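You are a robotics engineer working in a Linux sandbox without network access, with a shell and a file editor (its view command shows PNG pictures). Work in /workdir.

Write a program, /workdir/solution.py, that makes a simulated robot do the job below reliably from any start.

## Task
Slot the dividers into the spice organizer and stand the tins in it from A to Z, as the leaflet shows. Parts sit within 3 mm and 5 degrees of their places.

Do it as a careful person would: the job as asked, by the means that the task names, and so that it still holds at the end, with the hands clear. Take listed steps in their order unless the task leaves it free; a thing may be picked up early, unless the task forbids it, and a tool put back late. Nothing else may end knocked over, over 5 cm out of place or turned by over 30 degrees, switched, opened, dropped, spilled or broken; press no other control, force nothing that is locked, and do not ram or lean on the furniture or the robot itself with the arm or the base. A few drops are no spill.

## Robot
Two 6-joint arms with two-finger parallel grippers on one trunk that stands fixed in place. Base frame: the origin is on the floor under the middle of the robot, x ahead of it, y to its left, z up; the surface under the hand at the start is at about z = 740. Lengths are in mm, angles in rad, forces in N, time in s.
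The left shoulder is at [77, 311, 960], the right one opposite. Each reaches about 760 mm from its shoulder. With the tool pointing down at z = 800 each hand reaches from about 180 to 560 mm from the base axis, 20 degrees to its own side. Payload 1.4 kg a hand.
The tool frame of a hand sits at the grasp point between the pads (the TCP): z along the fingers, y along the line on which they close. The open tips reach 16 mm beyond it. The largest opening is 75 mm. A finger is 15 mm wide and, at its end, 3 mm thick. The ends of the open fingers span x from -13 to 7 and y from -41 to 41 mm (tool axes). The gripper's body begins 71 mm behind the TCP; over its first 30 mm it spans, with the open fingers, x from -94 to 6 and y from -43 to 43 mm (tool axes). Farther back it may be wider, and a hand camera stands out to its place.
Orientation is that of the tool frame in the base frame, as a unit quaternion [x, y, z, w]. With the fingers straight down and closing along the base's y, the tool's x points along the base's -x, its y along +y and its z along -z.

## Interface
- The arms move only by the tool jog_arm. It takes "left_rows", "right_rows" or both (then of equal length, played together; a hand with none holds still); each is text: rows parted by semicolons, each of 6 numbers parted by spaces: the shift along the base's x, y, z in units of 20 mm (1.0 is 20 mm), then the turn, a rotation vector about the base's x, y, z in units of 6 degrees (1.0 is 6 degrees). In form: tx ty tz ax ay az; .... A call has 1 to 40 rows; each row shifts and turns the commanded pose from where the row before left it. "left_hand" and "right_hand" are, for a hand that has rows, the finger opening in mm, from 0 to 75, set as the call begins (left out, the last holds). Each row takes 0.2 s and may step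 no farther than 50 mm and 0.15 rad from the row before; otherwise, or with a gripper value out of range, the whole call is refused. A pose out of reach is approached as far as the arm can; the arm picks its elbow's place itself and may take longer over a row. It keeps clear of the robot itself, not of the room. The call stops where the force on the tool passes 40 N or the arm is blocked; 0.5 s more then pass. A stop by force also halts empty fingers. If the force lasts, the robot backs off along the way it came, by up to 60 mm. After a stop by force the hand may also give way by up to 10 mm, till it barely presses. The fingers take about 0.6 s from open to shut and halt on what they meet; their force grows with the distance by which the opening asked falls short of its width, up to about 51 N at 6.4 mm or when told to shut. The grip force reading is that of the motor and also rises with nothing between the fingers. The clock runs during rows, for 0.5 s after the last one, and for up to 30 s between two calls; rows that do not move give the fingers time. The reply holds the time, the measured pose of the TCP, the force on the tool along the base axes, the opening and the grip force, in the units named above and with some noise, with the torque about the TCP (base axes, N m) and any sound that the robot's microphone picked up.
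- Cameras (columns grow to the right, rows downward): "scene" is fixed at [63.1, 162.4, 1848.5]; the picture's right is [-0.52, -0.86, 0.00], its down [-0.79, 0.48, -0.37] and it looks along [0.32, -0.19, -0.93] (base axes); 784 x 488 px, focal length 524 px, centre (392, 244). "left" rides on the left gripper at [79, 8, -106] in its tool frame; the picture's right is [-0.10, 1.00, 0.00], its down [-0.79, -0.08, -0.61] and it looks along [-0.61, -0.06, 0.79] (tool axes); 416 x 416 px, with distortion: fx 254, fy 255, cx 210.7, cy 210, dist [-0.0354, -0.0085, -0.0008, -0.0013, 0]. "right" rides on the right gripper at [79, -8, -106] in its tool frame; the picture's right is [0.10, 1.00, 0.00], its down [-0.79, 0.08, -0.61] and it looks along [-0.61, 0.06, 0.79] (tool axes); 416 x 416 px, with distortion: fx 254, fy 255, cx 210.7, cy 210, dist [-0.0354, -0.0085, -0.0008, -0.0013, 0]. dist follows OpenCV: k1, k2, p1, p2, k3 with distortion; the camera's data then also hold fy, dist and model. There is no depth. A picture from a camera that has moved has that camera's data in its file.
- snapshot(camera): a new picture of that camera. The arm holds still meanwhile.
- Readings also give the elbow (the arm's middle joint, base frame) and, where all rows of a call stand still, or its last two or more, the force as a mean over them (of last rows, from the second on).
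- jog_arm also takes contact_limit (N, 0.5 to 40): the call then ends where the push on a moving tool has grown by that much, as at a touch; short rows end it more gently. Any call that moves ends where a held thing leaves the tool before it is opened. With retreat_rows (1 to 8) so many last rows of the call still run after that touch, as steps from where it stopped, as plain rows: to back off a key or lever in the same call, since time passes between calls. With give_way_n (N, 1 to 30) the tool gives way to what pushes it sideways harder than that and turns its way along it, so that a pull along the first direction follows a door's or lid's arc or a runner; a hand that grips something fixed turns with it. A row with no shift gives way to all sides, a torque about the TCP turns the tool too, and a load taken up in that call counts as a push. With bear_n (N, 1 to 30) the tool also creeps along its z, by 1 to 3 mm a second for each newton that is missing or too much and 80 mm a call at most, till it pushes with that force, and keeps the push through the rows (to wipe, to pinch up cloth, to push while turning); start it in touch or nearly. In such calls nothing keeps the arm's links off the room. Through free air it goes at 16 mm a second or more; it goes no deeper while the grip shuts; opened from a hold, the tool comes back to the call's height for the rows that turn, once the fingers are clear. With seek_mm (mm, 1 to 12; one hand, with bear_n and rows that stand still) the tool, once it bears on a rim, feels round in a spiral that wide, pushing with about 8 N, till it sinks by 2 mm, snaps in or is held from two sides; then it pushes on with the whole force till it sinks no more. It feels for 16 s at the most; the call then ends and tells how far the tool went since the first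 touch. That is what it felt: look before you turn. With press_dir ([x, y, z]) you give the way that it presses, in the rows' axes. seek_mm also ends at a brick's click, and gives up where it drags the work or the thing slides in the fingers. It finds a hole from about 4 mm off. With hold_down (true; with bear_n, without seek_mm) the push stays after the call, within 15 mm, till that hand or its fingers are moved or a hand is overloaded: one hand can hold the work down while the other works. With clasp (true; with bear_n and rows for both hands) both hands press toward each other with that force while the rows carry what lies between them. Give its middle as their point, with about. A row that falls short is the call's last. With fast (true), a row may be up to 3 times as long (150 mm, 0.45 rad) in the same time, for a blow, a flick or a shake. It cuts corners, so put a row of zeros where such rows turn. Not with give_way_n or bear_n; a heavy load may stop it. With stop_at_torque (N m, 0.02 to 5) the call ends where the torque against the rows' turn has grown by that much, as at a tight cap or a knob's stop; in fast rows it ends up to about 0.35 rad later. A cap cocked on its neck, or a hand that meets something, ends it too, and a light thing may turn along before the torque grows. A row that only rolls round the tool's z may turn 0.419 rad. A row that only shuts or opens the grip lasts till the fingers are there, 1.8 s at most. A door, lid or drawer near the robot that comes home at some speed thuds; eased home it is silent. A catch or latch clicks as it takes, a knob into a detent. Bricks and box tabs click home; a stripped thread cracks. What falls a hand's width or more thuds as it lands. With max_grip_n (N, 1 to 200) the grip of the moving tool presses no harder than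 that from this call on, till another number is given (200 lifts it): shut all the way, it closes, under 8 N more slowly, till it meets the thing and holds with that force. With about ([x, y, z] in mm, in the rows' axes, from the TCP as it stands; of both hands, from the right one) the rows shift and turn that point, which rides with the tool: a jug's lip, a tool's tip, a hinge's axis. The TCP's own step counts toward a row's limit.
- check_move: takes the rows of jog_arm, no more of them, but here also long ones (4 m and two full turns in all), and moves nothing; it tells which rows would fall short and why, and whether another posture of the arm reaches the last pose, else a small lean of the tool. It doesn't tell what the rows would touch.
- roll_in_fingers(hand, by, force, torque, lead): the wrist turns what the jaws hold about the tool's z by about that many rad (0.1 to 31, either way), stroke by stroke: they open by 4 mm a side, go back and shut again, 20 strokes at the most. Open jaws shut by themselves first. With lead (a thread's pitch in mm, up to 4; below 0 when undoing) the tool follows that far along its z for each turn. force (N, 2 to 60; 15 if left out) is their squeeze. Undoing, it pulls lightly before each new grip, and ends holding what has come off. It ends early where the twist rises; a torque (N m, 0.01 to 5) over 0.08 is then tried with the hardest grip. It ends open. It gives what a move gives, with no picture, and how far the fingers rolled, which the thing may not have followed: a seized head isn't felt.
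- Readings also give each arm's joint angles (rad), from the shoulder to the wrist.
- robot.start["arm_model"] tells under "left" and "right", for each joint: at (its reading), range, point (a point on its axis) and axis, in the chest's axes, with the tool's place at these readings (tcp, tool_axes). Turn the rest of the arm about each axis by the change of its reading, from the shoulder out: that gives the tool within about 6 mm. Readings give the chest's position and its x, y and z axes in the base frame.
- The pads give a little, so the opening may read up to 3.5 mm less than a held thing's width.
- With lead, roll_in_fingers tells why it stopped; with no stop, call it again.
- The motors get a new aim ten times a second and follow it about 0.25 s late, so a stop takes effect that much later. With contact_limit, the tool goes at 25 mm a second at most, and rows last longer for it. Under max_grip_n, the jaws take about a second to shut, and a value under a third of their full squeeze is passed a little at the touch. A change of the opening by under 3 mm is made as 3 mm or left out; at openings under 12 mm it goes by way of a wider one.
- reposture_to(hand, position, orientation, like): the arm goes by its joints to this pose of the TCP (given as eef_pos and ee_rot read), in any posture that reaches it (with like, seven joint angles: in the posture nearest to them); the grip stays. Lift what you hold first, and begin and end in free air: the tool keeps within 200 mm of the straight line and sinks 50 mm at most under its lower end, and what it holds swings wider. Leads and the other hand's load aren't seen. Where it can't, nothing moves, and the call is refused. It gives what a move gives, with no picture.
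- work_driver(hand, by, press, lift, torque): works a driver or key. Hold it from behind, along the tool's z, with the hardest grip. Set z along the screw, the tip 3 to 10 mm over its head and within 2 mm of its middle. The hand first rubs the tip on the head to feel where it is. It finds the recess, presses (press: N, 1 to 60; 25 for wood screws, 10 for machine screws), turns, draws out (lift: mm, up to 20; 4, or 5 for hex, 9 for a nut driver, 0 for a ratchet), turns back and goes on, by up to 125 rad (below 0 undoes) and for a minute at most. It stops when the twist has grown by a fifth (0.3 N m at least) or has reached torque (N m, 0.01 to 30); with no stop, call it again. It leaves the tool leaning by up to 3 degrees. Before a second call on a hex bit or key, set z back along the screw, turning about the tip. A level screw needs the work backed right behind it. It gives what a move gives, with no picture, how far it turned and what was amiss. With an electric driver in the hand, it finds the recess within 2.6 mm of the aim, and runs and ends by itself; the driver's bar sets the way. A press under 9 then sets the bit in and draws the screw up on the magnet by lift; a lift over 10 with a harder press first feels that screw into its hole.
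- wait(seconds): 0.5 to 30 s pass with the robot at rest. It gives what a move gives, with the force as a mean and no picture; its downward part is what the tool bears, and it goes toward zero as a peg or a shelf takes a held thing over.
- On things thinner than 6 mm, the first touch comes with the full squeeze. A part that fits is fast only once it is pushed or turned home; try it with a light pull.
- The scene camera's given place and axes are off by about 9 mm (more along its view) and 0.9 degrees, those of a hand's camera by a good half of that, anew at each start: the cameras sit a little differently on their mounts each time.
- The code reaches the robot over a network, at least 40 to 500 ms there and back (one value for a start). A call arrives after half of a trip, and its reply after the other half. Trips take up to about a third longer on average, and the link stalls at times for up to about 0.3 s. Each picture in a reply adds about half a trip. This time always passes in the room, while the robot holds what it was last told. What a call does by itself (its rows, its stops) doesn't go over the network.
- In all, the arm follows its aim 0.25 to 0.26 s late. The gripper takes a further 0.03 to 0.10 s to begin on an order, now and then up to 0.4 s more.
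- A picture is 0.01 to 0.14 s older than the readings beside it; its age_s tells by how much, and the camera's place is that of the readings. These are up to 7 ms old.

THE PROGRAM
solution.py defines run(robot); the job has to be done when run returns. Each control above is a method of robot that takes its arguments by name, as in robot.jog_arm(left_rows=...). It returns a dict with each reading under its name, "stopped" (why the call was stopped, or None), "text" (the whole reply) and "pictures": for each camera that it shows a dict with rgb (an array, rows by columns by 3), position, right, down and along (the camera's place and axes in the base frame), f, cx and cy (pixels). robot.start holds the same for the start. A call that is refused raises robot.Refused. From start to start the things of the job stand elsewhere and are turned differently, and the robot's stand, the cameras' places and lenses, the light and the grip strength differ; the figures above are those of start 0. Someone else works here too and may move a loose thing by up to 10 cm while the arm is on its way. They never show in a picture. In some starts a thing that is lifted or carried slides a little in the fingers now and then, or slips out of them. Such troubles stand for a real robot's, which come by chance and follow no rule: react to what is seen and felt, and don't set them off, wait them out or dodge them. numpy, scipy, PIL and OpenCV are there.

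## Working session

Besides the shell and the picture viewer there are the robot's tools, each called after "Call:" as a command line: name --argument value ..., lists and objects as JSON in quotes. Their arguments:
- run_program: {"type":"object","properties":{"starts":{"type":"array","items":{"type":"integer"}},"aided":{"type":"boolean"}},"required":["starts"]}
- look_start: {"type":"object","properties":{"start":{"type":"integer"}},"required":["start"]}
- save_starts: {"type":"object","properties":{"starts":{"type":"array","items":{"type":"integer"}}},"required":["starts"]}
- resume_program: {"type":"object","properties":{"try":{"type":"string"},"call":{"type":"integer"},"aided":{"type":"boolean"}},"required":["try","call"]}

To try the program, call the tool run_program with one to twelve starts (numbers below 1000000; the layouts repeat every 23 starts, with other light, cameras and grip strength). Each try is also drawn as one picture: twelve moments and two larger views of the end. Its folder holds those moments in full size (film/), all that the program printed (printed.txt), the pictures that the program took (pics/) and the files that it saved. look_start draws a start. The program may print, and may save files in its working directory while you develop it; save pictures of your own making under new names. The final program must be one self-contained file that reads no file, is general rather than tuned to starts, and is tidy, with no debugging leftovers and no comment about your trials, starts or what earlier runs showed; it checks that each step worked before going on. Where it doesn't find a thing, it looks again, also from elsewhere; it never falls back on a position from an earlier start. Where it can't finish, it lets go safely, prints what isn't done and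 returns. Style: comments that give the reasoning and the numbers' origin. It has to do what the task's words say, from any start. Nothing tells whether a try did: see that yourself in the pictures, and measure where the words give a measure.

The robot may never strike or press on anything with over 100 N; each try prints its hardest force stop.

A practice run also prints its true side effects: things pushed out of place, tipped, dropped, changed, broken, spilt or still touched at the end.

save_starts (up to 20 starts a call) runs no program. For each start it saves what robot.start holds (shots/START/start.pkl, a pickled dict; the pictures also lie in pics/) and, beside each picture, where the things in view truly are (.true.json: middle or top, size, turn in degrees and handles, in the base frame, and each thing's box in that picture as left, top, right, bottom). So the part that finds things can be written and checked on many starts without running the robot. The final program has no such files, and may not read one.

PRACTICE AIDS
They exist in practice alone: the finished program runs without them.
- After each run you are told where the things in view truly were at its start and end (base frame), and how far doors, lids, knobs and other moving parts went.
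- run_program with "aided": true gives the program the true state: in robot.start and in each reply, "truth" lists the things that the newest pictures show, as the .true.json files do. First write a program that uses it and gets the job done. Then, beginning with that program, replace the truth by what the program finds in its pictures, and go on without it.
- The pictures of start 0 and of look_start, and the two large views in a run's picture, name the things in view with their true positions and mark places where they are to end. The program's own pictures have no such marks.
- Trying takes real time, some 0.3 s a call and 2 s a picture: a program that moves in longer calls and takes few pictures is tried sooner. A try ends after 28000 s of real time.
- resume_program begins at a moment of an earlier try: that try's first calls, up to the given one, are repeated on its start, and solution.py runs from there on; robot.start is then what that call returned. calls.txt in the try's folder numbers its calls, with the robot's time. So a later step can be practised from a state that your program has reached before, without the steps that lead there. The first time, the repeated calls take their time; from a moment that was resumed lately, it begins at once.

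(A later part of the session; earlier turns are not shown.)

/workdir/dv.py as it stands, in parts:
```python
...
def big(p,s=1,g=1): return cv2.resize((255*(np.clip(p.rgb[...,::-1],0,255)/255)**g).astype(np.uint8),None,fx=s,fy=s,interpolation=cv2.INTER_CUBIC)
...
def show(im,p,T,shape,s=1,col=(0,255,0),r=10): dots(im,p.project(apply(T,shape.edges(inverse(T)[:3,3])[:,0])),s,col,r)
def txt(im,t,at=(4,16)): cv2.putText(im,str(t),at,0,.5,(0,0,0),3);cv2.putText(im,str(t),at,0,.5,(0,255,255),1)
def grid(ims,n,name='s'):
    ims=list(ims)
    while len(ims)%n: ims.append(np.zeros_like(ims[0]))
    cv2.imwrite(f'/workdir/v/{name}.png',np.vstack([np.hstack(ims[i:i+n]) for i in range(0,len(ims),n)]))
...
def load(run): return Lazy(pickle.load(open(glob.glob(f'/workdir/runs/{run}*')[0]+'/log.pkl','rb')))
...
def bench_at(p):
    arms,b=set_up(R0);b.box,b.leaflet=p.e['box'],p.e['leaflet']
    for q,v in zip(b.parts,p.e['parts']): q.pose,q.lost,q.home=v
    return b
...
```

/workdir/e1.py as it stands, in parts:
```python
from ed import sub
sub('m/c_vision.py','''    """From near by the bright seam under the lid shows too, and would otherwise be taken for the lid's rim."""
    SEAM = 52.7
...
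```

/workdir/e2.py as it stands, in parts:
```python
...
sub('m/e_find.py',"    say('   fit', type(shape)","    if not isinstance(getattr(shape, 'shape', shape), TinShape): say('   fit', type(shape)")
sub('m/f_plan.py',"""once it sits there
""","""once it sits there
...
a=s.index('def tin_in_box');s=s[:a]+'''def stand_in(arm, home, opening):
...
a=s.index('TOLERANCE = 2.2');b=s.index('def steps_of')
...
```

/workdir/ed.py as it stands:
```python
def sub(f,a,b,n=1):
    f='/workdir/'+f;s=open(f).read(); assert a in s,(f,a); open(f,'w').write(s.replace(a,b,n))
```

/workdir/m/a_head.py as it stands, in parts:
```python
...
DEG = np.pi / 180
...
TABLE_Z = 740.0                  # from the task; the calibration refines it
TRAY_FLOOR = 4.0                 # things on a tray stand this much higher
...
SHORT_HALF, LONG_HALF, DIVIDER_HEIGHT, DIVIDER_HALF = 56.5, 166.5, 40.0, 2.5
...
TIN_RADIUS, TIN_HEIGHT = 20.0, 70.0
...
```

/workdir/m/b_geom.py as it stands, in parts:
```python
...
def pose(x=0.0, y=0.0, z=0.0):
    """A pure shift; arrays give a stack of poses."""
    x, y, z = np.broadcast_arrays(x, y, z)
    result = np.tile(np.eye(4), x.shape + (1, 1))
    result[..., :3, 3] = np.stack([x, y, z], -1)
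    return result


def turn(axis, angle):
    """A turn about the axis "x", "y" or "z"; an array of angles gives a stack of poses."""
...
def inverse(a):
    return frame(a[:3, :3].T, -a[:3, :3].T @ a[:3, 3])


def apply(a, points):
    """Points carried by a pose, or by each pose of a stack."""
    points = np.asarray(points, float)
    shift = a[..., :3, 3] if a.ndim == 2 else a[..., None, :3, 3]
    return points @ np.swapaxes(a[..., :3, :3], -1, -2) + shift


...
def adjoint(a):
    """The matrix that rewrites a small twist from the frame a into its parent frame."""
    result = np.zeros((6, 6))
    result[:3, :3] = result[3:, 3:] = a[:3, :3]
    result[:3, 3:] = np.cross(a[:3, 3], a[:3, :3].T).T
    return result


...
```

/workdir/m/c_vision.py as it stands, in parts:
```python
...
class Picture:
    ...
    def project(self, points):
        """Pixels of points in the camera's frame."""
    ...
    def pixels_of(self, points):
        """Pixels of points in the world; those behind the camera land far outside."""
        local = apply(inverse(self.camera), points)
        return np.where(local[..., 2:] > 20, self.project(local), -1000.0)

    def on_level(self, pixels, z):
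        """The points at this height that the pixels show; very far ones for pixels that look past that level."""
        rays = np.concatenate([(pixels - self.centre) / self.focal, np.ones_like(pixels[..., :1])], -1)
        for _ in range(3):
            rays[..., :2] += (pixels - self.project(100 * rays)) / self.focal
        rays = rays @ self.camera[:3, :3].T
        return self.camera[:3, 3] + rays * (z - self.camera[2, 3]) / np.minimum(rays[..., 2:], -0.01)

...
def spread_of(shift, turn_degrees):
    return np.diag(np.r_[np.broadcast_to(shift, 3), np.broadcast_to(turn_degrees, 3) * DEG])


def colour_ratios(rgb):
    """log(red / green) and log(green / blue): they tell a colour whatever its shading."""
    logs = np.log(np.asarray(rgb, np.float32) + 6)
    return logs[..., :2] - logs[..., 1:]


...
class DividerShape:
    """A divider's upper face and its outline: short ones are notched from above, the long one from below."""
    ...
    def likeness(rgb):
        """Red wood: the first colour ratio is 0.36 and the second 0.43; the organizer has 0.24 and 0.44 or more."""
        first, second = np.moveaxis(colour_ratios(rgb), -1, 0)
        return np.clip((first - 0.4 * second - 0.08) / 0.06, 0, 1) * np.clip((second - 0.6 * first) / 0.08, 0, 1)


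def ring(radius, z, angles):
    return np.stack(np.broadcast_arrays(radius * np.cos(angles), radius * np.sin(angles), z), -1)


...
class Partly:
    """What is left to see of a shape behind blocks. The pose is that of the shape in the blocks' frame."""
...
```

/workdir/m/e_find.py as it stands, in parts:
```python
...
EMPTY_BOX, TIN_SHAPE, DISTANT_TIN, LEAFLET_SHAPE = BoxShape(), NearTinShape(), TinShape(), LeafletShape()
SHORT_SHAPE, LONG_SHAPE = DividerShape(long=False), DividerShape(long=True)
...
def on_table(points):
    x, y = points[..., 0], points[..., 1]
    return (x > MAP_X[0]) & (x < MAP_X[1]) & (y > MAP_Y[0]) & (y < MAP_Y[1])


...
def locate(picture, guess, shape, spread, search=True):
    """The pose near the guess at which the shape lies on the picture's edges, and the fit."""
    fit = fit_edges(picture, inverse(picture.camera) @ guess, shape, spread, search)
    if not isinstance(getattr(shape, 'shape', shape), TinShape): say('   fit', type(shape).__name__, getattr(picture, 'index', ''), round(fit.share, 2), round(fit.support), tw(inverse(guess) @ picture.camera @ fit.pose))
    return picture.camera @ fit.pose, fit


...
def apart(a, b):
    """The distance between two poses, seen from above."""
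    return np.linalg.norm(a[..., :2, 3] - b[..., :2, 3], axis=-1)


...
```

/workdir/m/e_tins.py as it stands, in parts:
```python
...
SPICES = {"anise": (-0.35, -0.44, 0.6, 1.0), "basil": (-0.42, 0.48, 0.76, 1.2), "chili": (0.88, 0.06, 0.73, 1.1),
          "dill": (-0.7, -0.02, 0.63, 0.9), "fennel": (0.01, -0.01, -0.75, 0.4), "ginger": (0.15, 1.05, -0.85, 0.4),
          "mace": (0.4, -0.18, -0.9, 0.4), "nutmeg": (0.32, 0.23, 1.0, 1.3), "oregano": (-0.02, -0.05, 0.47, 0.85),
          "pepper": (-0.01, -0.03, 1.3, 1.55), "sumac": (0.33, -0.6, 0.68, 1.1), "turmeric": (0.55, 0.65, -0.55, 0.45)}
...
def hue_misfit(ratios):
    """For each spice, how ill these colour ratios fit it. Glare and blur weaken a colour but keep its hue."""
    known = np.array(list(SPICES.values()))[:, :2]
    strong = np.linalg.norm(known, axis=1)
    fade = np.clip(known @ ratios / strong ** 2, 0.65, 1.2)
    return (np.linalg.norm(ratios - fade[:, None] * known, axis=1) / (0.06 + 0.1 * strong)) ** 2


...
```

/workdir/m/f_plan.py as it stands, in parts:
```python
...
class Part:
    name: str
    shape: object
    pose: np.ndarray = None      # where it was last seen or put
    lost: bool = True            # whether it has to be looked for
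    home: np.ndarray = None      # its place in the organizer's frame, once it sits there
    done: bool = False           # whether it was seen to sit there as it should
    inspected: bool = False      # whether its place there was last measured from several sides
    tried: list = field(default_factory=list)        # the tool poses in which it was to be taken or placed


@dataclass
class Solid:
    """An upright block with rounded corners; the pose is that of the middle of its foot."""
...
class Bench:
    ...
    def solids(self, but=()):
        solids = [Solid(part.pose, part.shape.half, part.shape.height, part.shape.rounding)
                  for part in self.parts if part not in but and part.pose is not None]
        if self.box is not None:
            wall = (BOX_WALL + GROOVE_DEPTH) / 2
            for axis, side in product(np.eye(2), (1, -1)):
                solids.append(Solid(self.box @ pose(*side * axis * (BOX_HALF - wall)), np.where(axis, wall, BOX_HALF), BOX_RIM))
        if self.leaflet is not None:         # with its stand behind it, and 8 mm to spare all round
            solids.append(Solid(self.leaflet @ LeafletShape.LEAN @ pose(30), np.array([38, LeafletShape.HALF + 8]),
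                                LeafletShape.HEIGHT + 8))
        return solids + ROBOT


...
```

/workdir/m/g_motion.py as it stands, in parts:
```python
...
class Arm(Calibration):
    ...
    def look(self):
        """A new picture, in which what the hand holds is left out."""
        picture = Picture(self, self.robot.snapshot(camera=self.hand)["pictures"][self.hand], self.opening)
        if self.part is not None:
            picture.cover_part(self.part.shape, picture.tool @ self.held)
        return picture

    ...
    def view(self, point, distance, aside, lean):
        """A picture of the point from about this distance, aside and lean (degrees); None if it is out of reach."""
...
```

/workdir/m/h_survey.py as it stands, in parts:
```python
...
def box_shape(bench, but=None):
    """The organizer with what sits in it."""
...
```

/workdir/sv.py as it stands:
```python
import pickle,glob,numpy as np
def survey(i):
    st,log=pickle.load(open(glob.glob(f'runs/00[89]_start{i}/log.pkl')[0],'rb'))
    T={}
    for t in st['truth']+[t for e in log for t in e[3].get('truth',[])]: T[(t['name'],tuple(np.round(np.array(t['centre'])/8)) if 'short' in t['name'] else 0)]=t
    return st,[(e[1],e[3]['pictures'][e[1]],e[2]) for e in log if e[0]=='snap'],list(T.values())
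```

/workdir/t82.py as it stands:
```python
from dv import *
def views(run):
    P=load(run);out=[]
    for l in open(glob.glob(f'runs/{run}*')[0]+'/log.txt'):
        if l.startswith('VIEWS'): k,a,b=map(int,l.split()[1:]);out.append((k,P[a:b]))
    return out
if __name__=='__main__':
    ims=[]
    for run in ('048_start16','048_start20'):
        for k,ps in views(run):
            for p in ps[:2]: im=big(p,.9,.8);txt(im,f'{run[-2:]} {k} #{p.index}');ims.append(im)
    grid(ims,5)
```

View /workdir/v/s.png

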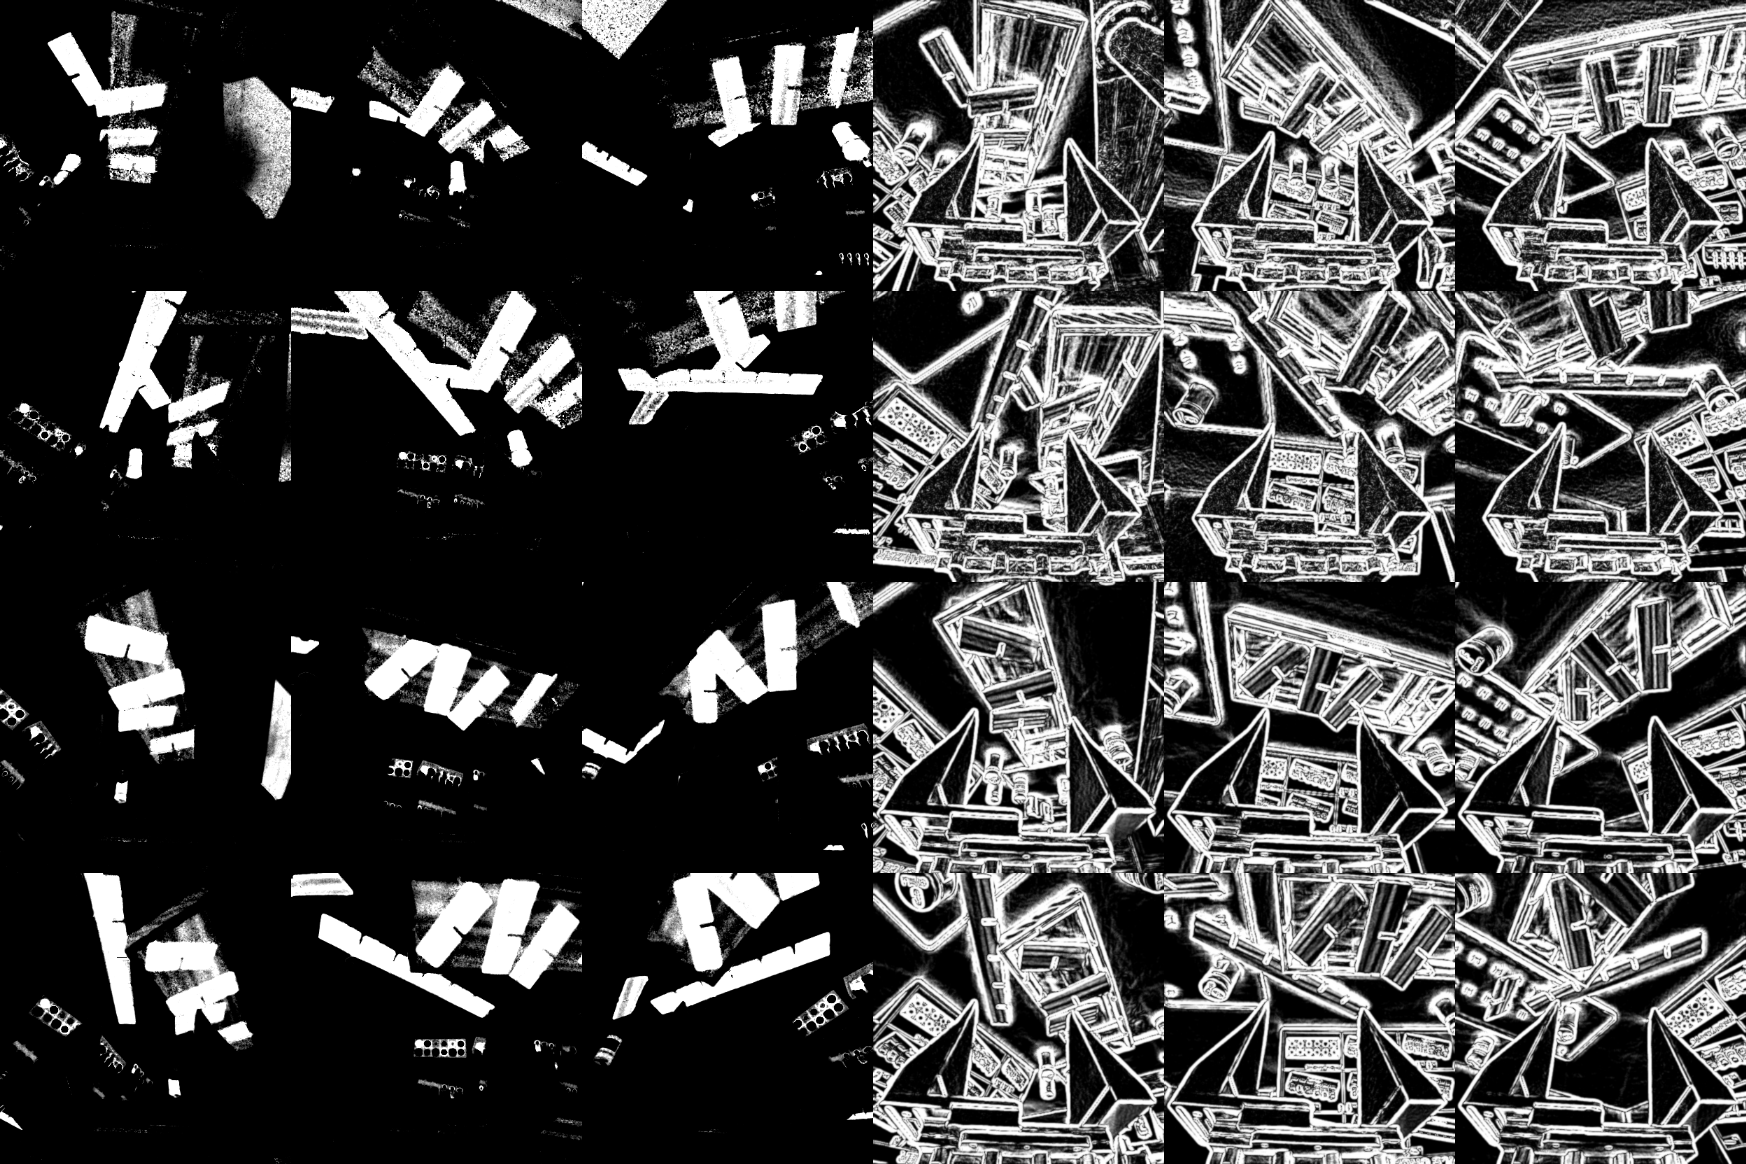

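```bash
cd /workdir && cat > m/e_toppled.py <<'E'


# ---------------------------------------------------------------- finding what has fallen

def depth_of(picture, solids):
    """For each pixel, how far off the nearest of these solids is. They count as square-cornered."""
    height, width = picture.covered.shape
    rays = picture.rays(np.stack(np.meshgrid(np.arange(1.0, width, 3), np.arange(1.0, height, 3)), -1))
    depth = np.full(rays.shape[:2], 1e4)
    for solid in solids:
        eye, ways = apply(inverse(solid.pose), picture.camera[:3, 3]), rays @ solid.pose[:3, :3] + 1e-9
        sides = (np.array([(*-solid.half, 0), (*solid.half, solid.height)])[:, None, None] - eye) / ways
        enter, leave = sides.min(0).max(-1), sides.max(0).min(-1)
        depth = np.minimum(depth, np.where((enter > 0) & (enter < leave), enter, 1e4))
    return cv2.resize(np.float32(depth * np.linalg.norm(rays, axis=-1)), (width, height), interpolation=cv2.INTER_NEAREST)


def marks_of(shape):
    """Points that have a part's colour, points on its outline, and the way outward at those, from its middle.

    Those of a tin hold for an eye on its +x side and above its middle; its label is left out.
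    """
    if shape is TIN_SHAPE:
        near, far, sides = np.array([-60, -20, 20, 60]) * DEG, np.array([130, 180, 230]) * DEG, np.array([-86, 86]) * DEG
        inside = ring(TIN_RADIUS, np.c_[[-29, -23, 23, 29]], 0.8 * near).reshape(-1, 3)
        outline = [(ring(19.5, z, sides), ring(1, 0, sides)) for z in (-27, -9, 9, 27)]
        outline += [(ring(19, 34 * up, at), ring(0.8, 0.8 * up, at)) for up, at in ((-1, near), (1, near), (1, far))]
    else:
        half, edge = shape.half[0], DIVIDER_HEIGHT / 2
        along, ends = np.linspace(10 - half, half - 10, 8 if shape is LONG_SHAPE else 4), (-13, 0, 13)
        inside = np.array(list(product(along, [0], (-12, 12))))
        outline = [([(x, 0, side * edge)], [(0, 0, side)]) for x, side in product(along, (1, -1))]
        outline += [([(side * half, 0, z)], [(side, 0, 0)]) for z, side in product(ends, (1, -1))]
    return inside, *(np.vstack(rows) for rows in zip(*outline))


class Evidence:
    """What one picture says for or against a lost part's having any pose."""

    def __init__(self, picture, bench, part):
        self.picture, self.shape, self.marks = picture, part.shape, marks_of(part.shape)
        known = [other for other in bench.parts if other.lost or other is part]
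        depth = depth_of(picture, bench.solids(but=known))
        if part.shape is TIN_SHAPE:
            # Light from the room makes a tin's side a little warmer than its lid.
            misfit = hue_misfit(colour_ratios(cv2.GaussianBlur(picture.rgb, (0, 0), 1)) - [0.02, 0.03])
            self.colour = np.float32((1 + misfit[..., list(SPICES).index(part.name.split()[0])] / 20) ** -3)
            self.shade = np.log(picture.rgb + 15) / 0.35
        else:
            self.colour = cv2.GaussianBlur(np.float32(DividerShape.likeness(picture.rgb)), (0, 0), 0.8)
            self.shade = 1.2 * self.colour[..., None]
            alike = [other.solid(2) for other in bench.parts if other not in known and other.shape is not TIN_SHAPE]
            depth[depth_of(picture, alike) < 1e4] = 0            # before another divider it would not stand out
        self.depth = np.pad((depth * (picture.covered == 0))[1:-1, 1:-1], 1)

    def at(self, image, middles, points):
        """The image's values at these points of the part for each pose of its middle, and which points are in view."""
        points = apply(middles, points)
        pixels = np.nan_to_num(self.picture.pixels_of(points)) + 0.5
        column, row = np.moveaxis(np.clip(pixels, 0, np.array(self.depth.shape[::-1]) - 1).astype(int), -1, 0)
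        return image[row, column], np.linalg.norm(points - self.picture.camera[:3, 3], axis=-1) < self.depth[row, column] + 8

    def rate(self, middles, slack):
        """For each pose: the sum of the colour's match and its count, then the same for the contrast across the outline."""
        if self.shape is TIN_SHAPE:
            eye = ((self.picture.camera[:3, 3] - middles[:, None, :3, 3]) @ middles[:, :3, :3])[:, 0]
            middles = middles @ turn("z", np.arctan2(eye[:, 1], eye[:, 0])) @ turn("x", np.pi * (eye[:, 2] < 0))
        inside, outline, outward = self.marks
        colour, shown = self.at(self.colour, middles, inside)
        (inner, seen), (outer, free) = (self.at(self.shade, middles, outline + way * slack * outward) for way in (-1, 1))
        seen &= free | (self.shape is TIN_SHAPE)
        contrast = np.minimum(np.linalg.norm(inner - outer, axis=-1), 1)
        return np.array([(colour * shown).mean(1), shown.mean(1), (contrast * seen).mean(1), seen.mean(1)])

    def draws(self, random, count):
        """Poses of the part's middle where the picture has its colour. Most lie flat, and many of those on the table."""
        chances = np.float64(cv2.GaussianBlur(self.colour * (self.depth > 0), (0, 0), 6)) ** 2 + 1e-9
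        rows, columns = np.unravel_index(random.choice(chances.size, count, p=chances.ravel() / chances.sum()), chances.shape)
        kind = random.random(count)
        turns = (turn("z", random.uniform(0, 2 * np.pi, count))
                 @ turn("y", (kind > 0.35) * random.normal(0, 14 / self.shape.half[0], count))
                 @ turn("x", np.where(kind > 0.6, random.uniform(0, np.pi, count), np.pi / 2)))
        height = np.abs(turns[:, 2, :3]) @ [*self.shape.half, self.shape.height / 2]
        height += TABLE_Z + TRAY_FLOOR / 2 + (kind > 0.35) * random.uniform(-5, 60, count)
        return pose(*self.picture.on_level(np.c_[columns, rows] * 1.0, height[:, None]).T) @ turns


def rating(evidence, middles, slack):
    """From 0 to 1, how well each pose agrees with all pictures. What is out of view counts as a poor match."""
    colour, shown, contrast, seen = np.hstack([sum(one.rate(some, slack) for one in evidence)
                                               for some in np.array_split(middles, len(middles) // 5000 + 1)])
    unseen = 0.15 * len(evidence)
    possible = on_table(middles[:, :3, 3]) & (middles[:, 2, 3] > TABLE_Z - 6)
    return possible * colour / (0.85 * shown + unseen) * contrast / (0.85 * seen + unseen)


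def fallen_poses(pictures, bench, part, near=None):
    """The likeliest poses of a part, whichever way it lies, each with its rating. Either end may be its top.

    Many random poses are rated, and the best of them are shaken less and less to find better ones beside them.
    """
    evidence, random = [Evidence(picture, bench, part) for picture in pictures], np.random.default_rng(0)
    middle, size = pose(z=part.shape.height / 2), np.array([part.shape.height / 2] * 3)
    size[1:] = np.maximum(size[1:], part.shape.half[0])
    if near is None:
        middles = np.vstack([one.draws(random, 30000 // len(evidence)) for one in evidence])
        middles = middles[np.argsort(-rating(evidence, middles, 5))[:300]]
    else:
        middles = np.array([near @ middle] * 100)
    for keep, slack in ((150, 5), (80, 4), (50, 3.5), (30, 3), (20, 2.5), (20, 2), (20, 1.5), (20, 1.5)):
        shakes = random.normal(size=(6, 6000 // len(middles), len(middles))) * random.uniform(0.2, 1.3, (6000 // len(middles), 1))
        shakes *= slack * (np.arange(len(shakes[0])) > 0)[:, None]
        shaken = middles @ pose(*shakes[:3]) @ turn("x", shakes[3] / size[0]) @ turn("y", shakes[4] / size[1]) @ turn("z", shakes[5] / size[2])
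        scores = rating(evidence, shaken.reshape(-1, 4, 4), slack).reshape(shaken.shape[:2])
        middles, scores = shaken[scores.argmax(0), np.arange(len(middles))], scores.max(0)
        # A few near copies of a good pose help to improve it; more would crowd out its rivals.
        order = np.argsort(-scores)
        copies = np.tril(apart(middles[order, None], middles[order]) < 20, -1).sum(1)
        order = order[copies < keep / 5][:keep]
        middles, scores = middles[order], scores[order]
    return [(place @ inverse(middle), score) for place, score in zip(middles, scores)]
E
python - <<'E'
from ed import sub
sub('m/c_vision.py','''    def on_level(self, pixels, z):
        """The points at this height that the pixels show; very far ones for pixels that look past that level."""
        rays = np.concatenate([(pixels - self.centre) / self.focal, np.ones_like(pixels[..., :1])], -1)
        for _ in range(3):
            rays[..., :2] += (pixels - self.project(100 * rays)) / self.focal
        rays = rays @ self.camera[:3, :3].T
''','''    def rays(self, pixels):
        """The directions in the world in which these pixels look."""
        rays = np.concatenate([(pixels - self.centre) / self.focal, np.ones_like(pixels[..., :1])], -1)
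        for _ in range(3):
            rays[..., :2] += (pixels - self.project(100 * rays)) / self.focal
        return rays @ self.camera[:3, :3].T

    def on_level(self, pixels, z):
        """The points at this height that the pixels show; very far ones for pixels that look past that level."""
        rays = self.rays(pixels)
''')
sub('m/e_tins.py','''    fade = np.clip(known @ ratios / strong ** 2, 0.65, 1.2)
    return (np.linalg.norm(ratios - fade[:, None] * known, axis=1) / (0.06 + 0.1 * strong)) ** 2''','''    fade = np.clip(ratios @ known.T / strong ** 2, 0.65, 1.2)
    return (np.linalg.norm(ratios[..., None, :] - fade[..., None] * known, axis=-1) / (0.06 + 0.1 * strong)) ** 2''')
sub('m/f_plan.py','''were to be''' if 0 else '''in which it was to be taken or placed
''','''in which it was to be taken or placed

    def solid(self, margin=0.0):
        return Solid(self.pose, self.shape.half + margin, self.shape.height + margin, self.shape.rounding)
''')
sub('m/f_plan.py','''        solids = [Solid(part.pose, part.shape.half, part.shape.height, part.shape.rounding)
                  for part in self.parts if part not in but and part.pose is not None]''','''        solids = [part.solid() for part in self.parts if part not in but and part.pose is not None]''')
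E
cat > t85.py <<'E'
from t82 import *
from multiprocessing import Pool
def cases():
    C=[(r,k,[p.index for p in ps]) for r in ('048_start16','048_start20','048_start19') for k,ps in views(r)]
    for r,k in (('045_start47',7),('045_start53',12),('045_start61',15)):
        P=load(r);i=[j for j,e in enumerate(P.L) if e['tag'].startswith('view') and e['parts'][k][1] and j>60 and e['parts'][k][0] is not None and abs(e['parts'][k][0][2,3]-740)<.01][:3];C.append((r,k,i))
    return C
def one(c):
    r,k,idx=c;P=load(r);ps=[P[i] for i in idx];b=bench_at(ps[0]);part=b.parts[k];t0=time.time()
    F=fallen_poses(ps,b,part);out=[]
    for T,s in F:
        m=apply(T,(0,0,part.shape.height/2))
        if all(np.linalg.norm(m-o[2])>25 for o in out): out.append((T,s,m))
    tr=[t for p in ps for t in p.truth if t['name']==part.name]
    line=f'{r[-2:]} {part.name[:6]} {time.time()-t0:.0f}s '
    for T,s,m in out[:4]:
        t=min(tr,key=lambda t:np.linalg.norm(m-t['centre']),default=None)
        line+=f'| {s:.2f} '+(f"{np.round(m-t['centre']).astype(int)} {np.arccos(abs(T[2,2]))/DEG:.0f}/{t['tilt']}" if t and np.linalg.norm(m-t['centre'])<25 else f'({m[0]:.0f},{m[1]:.0f},{m[2]:.0f})')
    im=big(ps[1],.9,.8)
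    for (T,s,m),col in zip(out,((0,255,0),(0,0,255),(255,0,0))): show(im,ps[1],inverse(ps[1].camera)@T,DISTANT_TIN if part.shape is TIN_SHAPE else part.shape,.9,col,12)
    txt(im,line[:12]);return line,im
if __name__=='__main__':
    R=Pool(2).map(one,cases(),1);print('\n'.join(l for l,_ in R));grid([i[:280] for _,i in R],5)
E
python t85.py
```

```text
16 short  1s | 0.72 [-4 -6  0] 80/86| 0.33 (457,-128,764)| 0.25 (519,-43,769)| 0.24 (471,-94,747)
16 short  1s | 0.80 [-7 -6  3] 86/90| 0.66 [-5 -7  1] 80/86| 0.38 (516,-240,743)| 0.32 (514,-214,749)
16 short  1s | 0.70 [-5 -6 -1] 85/90| 0.69 [-6 -7  2] 81/86| 0.61 [-7 -6  2] 85/91| 0.39 (416,-208,765)
16 short  1s | 0.75 [-6 -7  1] 87/90| 0.62 [-8 -6  1] 86/90| 0.42 (519,-242,736)| 0.36 (492,-268,779)
16 long d 2s | 0.67 [-6 -6  0] 86/90| 0.62 (566,-276,747)| 0.52 (500,-325,753)| 0.51 (599,-250,744)
20 short  1s | 0.73 [-19   1   3] 74/77| 0.26 (391,-153,771)| 0.26 (448,-187,795)| 0.22 (408,-120,763)
20 short  1s | 0.64 [-19   0   0] 68/77| 0.53 [-17   1   5] 87/87| 0.34 (404,-189,803)| 0.32 (431,-150,740)
20 short  1s | 0.67 [-18   1   1] 72/77| 0.59 [-18   1   1] 88/90| 0.51 [-17   0   4] 79/87| 0.36 (362,-266,792)
20 short  1s | 0.65 [-20   2   2] 40/34| 0.44 [-22  -5   4] 80/87| 0.34 (387,-332,799)| 0.27 [  3 -11  -3] 69/87
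20 long d 2s | 0.72 [-18   1   0] 87/92| 0.52 (462,-394,750)| 0.48 [-3 23 -5] 84/92| 0.43 (439,-424,760)
19 chili  2s | 0.67 [-5 -2  2] 76/88| 0.35 (329,-109,797)| 0.32 (287,-82,759)| 0.30 (764,-144,790)
19 dill t 2s | 0.68 [-4 -5 -1] 6/0| 0.59 (499,100,828)| 0.47 (475,99,839)| 0.47 (490,68,809)
19 fennel 2s | 0.76 [-4 -2  2] 54/56| 0.57 (455,15,775)| 0.57 (444,72,830)| 0.57 (441,39,825)
19 ginger 2s | 0.91 [-5 -2  0] 85/89| 0.54 (454,112,822)| 0.53 (488,139,787)| 0.52 (471,131,818)
19 nutmeg 2s | 0.81 [-6 -3 -1] 89/89| 0.61 (725,-204,811)| 0.60 (747,-192,799)| 0.60 (712,-185,820)
19 oregan 2s | 0.81 (454,39,803)| 0.79 [-10  -2   5] 54/53| 0.64 (450,-12,833)| 0.61 (470,-0,807)
19 pepper 2s | 0.85 (548,231,761)| 0.59 (515,212,789)| 0.56 (782,91,819)| 0.55 (498,221,760)
19 sumac  2s | 0.77 (616,80,758)| 0.53 (563,79,757)| 0.42 (643,81,753)| 0.40 (588,106,784)
19 turmer 2s | 0.77 (436,-31,829)| 0.73 (468,-68,814)| 0.68 (443,-3,852)| 0.68 (503,-83,798)
47 basil  2s | 0.84 [ 3 -2  2] 53/53| 0.63 (440,-76,831)| 0.59 (447,-25,784)| 0.47 (428,-23,827)
53 mace t 2s | 0.84 [-1 -1  3] 83/89| 0.46 (339,-89,795)
61 pepper 2s | 0.79 (651,235,759)| 0.63 (615,234,752)| 0.57 (614,202,761)| 0.54 (595,200,792)
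```

View /workdir/v/s.png

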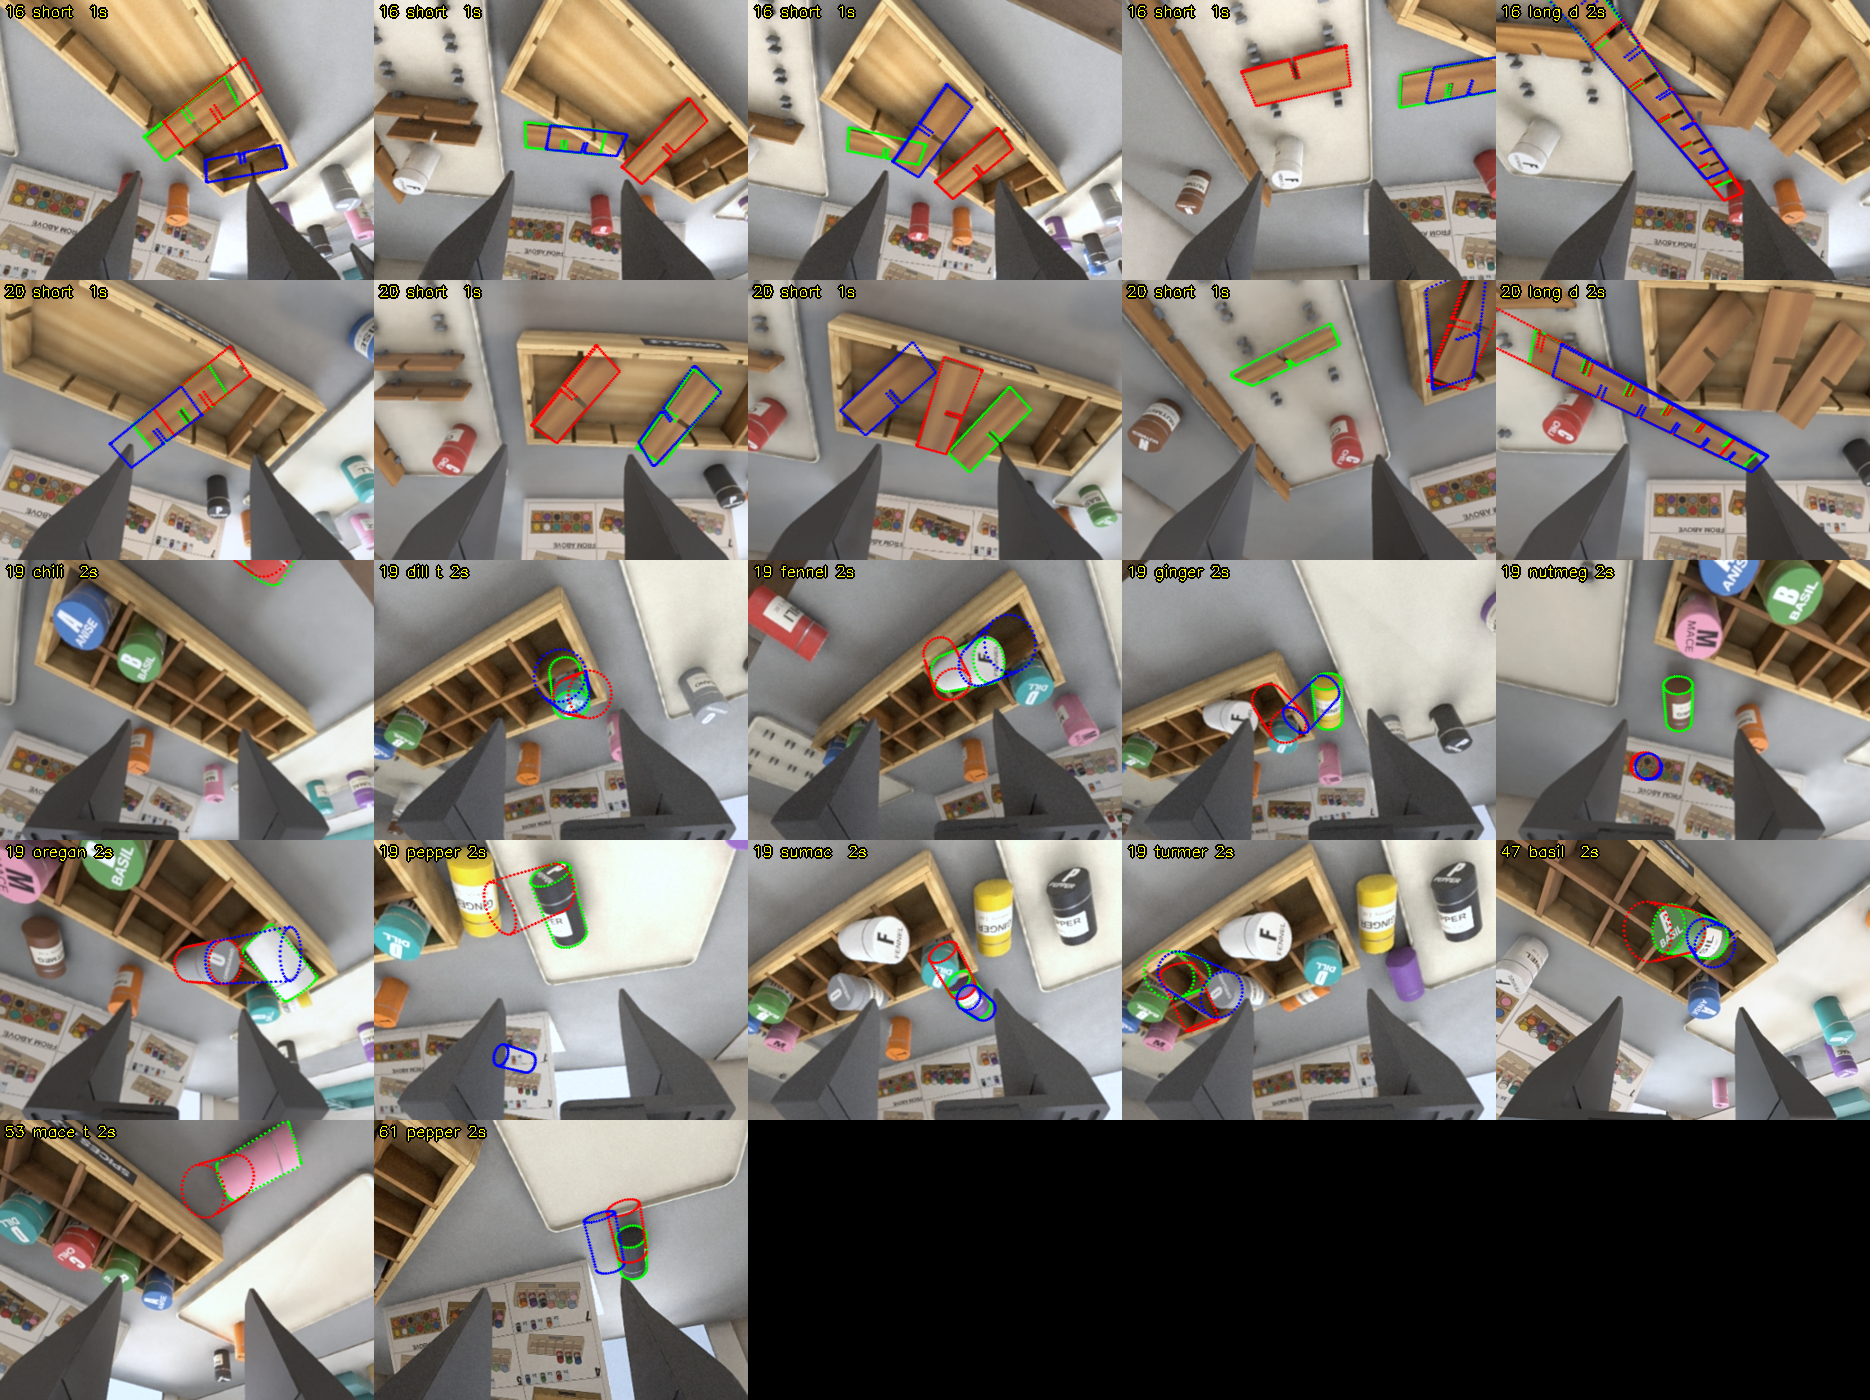

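```bash
cd /workdir && python - <<'E'
from ed import sub
sub('m/e_toppled.py','''        if self.shape is TIN_SHAPE:
            eye = ((self.picture.camera[:3, 3] - middles[:, None, :3, 3]) @ middles[:, :3, :3])[:, 0]
            middles = middles @ turn("z", np.arctan2(eye[:, 1], eye[:, 0])) @ turn("x", np.pi * (eye[:, 2] < 0))
        inside, outline, outward = self.marks
''','''        inside, outline, outward = self.marks
        eye = (self.picture.camera[:3, 3] - middles[:, None, :3, 3]) @ middles[:, :3, :3]
        if self.shape is TIN_SHAPE:
            middles = middles @ turn("z", np.arctan2(eye[:, 0, 1], eye[:, 0, 0])) @ turn("x", np.pi * (eye[:, 0, 2] < 0))
        else:                    # where an edge's own face is in view, the outline runs along the far face
            outline = outline + np.sign(((outline - eye) * outward).sum(-1, keepdims=True) * eye) * [0, DIVIDER_HALF, 0]
''')
sub('t85.py','''        line+=f'| {s:.2f} \'''','''        sh=Partly(DISTANT_TIN if part.shape is TIN_SHAPE else part.shape,box_shape(b,part).blocks,inverse(b.box)@T)
        fs=[locate(p,T,sh,adjoint(pose(z=part.shape.height/2))@spread_of(1.5,2),False)[1] for p in ps]
        line+=f'| {s:.2f} e{sum(f.support for f in fs)/sum(f.support/max(f.share,1e-9) for f in fs):.2f}/{sum(f.support for f in fs):.0f} \'''')
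E
python t85.py | cut -c1-190; cat > t86.py <<'E'
from dv import *
for d in sorted(glob.glob('runs/04[0-8]*/')):
    c=sorted(glob.glob(d+'cp*.pkl'),key=lambda f:int(f.split('cp')[-1][:-4]))
    L=[l for l in open(d+'log.txt') if l.startswith('LINEUP')] if os.path.exists(d+'log.txt') else []
    if not c or not L: continue
    st=pickle.load(open(c[0],'rb'));e=pickle.load(open(d+'log.pkl','rb'))
    t=[t for x in e[:26] for t in x['truth'] or [] if 'organ' in t['name']]
    if t: print(d[5:-1],(st['box'][:2,3]-t[0]['centre'][:2]).round(),[((inverse(a['base'])@st['box'])[:2,3]-t[0]['centre'][:2]).round() for a in st['arms']])
E
python t86.py
```

```text
16 short  1s | 0.75 e0.57/251 [-3 -5 -1] 85/86| 0.39 e0.29/115 (455,-127,763)| 0.31 e0.41/46 (521,-37,770)| 0.24 e0.18/24 (278,-138,780)
16 short  1s | 0.82 e0.86/262 [-6 -6  1] 89/90| 0.67 e0.57/265 [-5 -6  0] 83/86| 0.37 e0.48/144 [-8 21  3] 86/90| 0.33 e0.33/85 (454,-129,765)
16 short  1s | 0.71 e0.67/198 [-6 -6  2] 85/90| 0.67 e0.52/182 [-6 -6  0] 83/86| 0.65 e0.43/206 [-6 -6  0] 87/91| 0.36 e0.28/109 (418,-208,762)
16 short  1s | 0.74 e0.89/211 [-5 -6  0] 88/90| 0.64 e0.61/297 [-8 -6 -1] 85/90| 0.35 e0.37/95 [-4 22 -3] 90/90| 0.33 e0.23/77 (496,-283,773)
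16 long d 2s | 0.69 e0.61/550 [-6 -7 -2] 88/90| 0.63 e0.48/483 (567,-276,746)| 0.54 e0.43/438 (590,-258,745)| 0.53 e0.49/457 (502,-324,752)
20 short  1s | 0.80 e0.54/230 [-19   1   2] 76/77| 0.31 e0.35/116 (391,-151,766)| 0.25 e0.25/106 (449,-186,791)
20 short  1s | 0.63 e0.56/148 [-18   1  -1] 73/77| 0.59 e0.52/225 [-18   1   1] 86/87| 0.30 e0.07/6 (430,-151,742)| 0.28 e0.10/29 (369,-312,751)
20 short  1s | 0.71 e0.58/235 [-17   1  -1] 74/77| 0.64 e0.53/224 [-19   1   0] 87/90| 0.53 e0.38/149 [-17   0   3] 81/87| 0.36 e0.29/136 (362,-267,796)
20 short  1s | 0.59 e0.67/253 [-20   2   2] 33/34| 0.42 e0.41/91 [-19  -1   0] 86/87| 0.31 e0.22/12 [ -1   2 -19] 63/87| 0.31 e0.27/49 (389,-331,798)
20 long d 2s | 0.67 e0.70/557 [-18  -1  -3] 86/92| 0.50 e0.41/457 (516,-305,745)| 0.49 e0.58/419 (460,-394,753)| 0.48 e0.48/387 [-4 23 -4] 87/92
19 chili  2s | 0.67 e0.37/37 [-5 -2  2] 76/88| 0.35 e0.20/28 (329,-109,797)| 0.32 e0.32/27 (287,-82,759)| 0.30 e0.26/29 (764,-144,790)
19 dill t 2s | 0.68 e0.43/79 [-4 -5 -1] 6/0| 0.59 e0.18/44 (499,100,828)| 0.47 e0.21/50 (475,99,839)| 0.47 e0.17/41 (490,68,809)
19 fennel 2s | 0.76 e0.64/147 [-4 -2  2] 54/56| 0.57 e0.19/34 (455,15,775)| 0.57 e0.18/42 (444,72,830)| 0.57 e0.23/56 (441,39,825)
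19 ginger 2s | 0.91 e0.65/161 [-5 -2  0] 85/89| 0.54 e0.27/65 (454,112,822)| 0.53 e0.20/51 (488,139,787)| 0.52 e0.19/41 (471,131,818)
19 nutmeg 2s | 0.81 e0.52/133 [-6 -3 -1] 89/89| 0.61 e0.30/57 (725,-204,811)| 0.60 e0.36/67 (747,-192,799)| 0.60 e0.33/49 (712,-185,820)
19 oregan 2s | 0.81 e0.43/80 (454,39,803)| 0.79 e0.52/131 [-10  -2   5] 54/53| 0.64 e0.22/49 (450,-12,833)| 0.61 e0.10/24 (470,-0,807)
19 pepper 2s | 0.85 e0.55/129 (548,231,761)| 0.59 e0.27/67 (515,212,789)| 0.56 e0.25/48 (782,91,819)| 0.55 e0.23/35 (498,221,760)
19 sumac  2s | 0.77 e0.56/122 (616,80,758)| 0.53 e0.28/42 (563,79,757)| 0.42 e0.23/55 (643,81,753)| 0.40 e0.17/39 (588,106,784)
19 turmer 2s | 0.77 e0.26/50 (436,-31,829)| 0.73 e0.21/45 (468,-68,814)| 0.68 e0.17/35 (443,-3,852)| 0.68 e0.28/53 (503,-83,798)
47 basil  2s | 0.84 e0.56/129 [ 3 -2  2] 53/53| 0.63 e0.23/55 (440,-76,831)| 0.59 e0.20/41 (447,-25,784)| 0.47 e0.25/57 (428,-23,827)
53 mace t 2s | 0.84 e0.64/118 [-1 -1  3] 83/89| 0.46 e0.13/30 (339,-89,795)
61 pepper 2s | 0.79 e0.63/156 (651,235,759)| 0.63 e0.18/46 (615,234,752)| 0.57 e0.18/41 (614,202,761)| 0.54 e0.16/41 (595,200,792)
040_start14 [-7. -1.] [array([-9.,  2.]), array([-5., -4.])]
040_start18 [4. 1.] [array([12., -2.]), array([-4.,  4.])]
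040_start3 [ 9. -1.] [array([13.,  5.]), array([ 4., -6.])]
040_start4 [-8. -2.] [array([-18.,  -1.]), array([ 3., -4.])]
040_start5 [-3.  2.] [array([9., 4.]), array([-14.,   1.])]
040_start6 [8. 1.] [array([14.,  0.]), array([2., 1.])]
044_start11 [-4.  5.] [array([ 9., 14.]), array([-16.,  -5.])]
044_start13 [-3. -4.] [array([-10.,  -3.]), array([ 5., -5.])]
044_start4 [-8. -2.] [array([-18.,   1.]), array([ 3., -4.])]
044_start6 [8. 1.] [array([14.,  0.]), array([2., 1.])]
044_start8 [-3. -3.] [array([ 3., -2.]), array([-8., -3.])]
044_start9 [ 0. -0.] [array([14., -0.]), array([-14.,  -1.])]
045_start46 [7. 3.] [array([7., 8.]), array([ 7., -2.])]
045_start47 [ 1. -2.] [array([8., 2.]), array([-5., -6.])]
045_start48 [ 1. -1.] [array([14., -3.]), array([-12.,   1.])]
045_start53 [ 0. -2.] [array([ 2., -3.]), array([-2., -1.])]
045_start56 [ 2. -1.] [array([2., 5.]), array([ 1., -6.])]
045_start58 [-0.  3.] [array([-6.,  3.]), array([6., 2.])]
045_start61 [ 0. -0.] [array([16.,  2.]), array([-16.,  -2.])]
047_start0 [6. 2.] [array([7., 6.]), array([ 6., -2.])]
047_start47 [ 2. -2.] [array([8., 2.]), array([-4., -6.])]
047_start53 [ 0. -2.] [array([ 2., -3.]), array([-1., -1.])]
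047_start61 [ 0. -0.] [array([16.,  2.]), array([-16.,  -2.])]
048_start16 [-4. -5.] [array([-11.,  -9.]), array([ 3., -2.])]
048_start19 [-5. -3.] [array([-3., -4.]), array([-6., -2.])]
048_start20 [-17.   1.] [array([-7.,  5.]), array([-26.,  -4.])]
```

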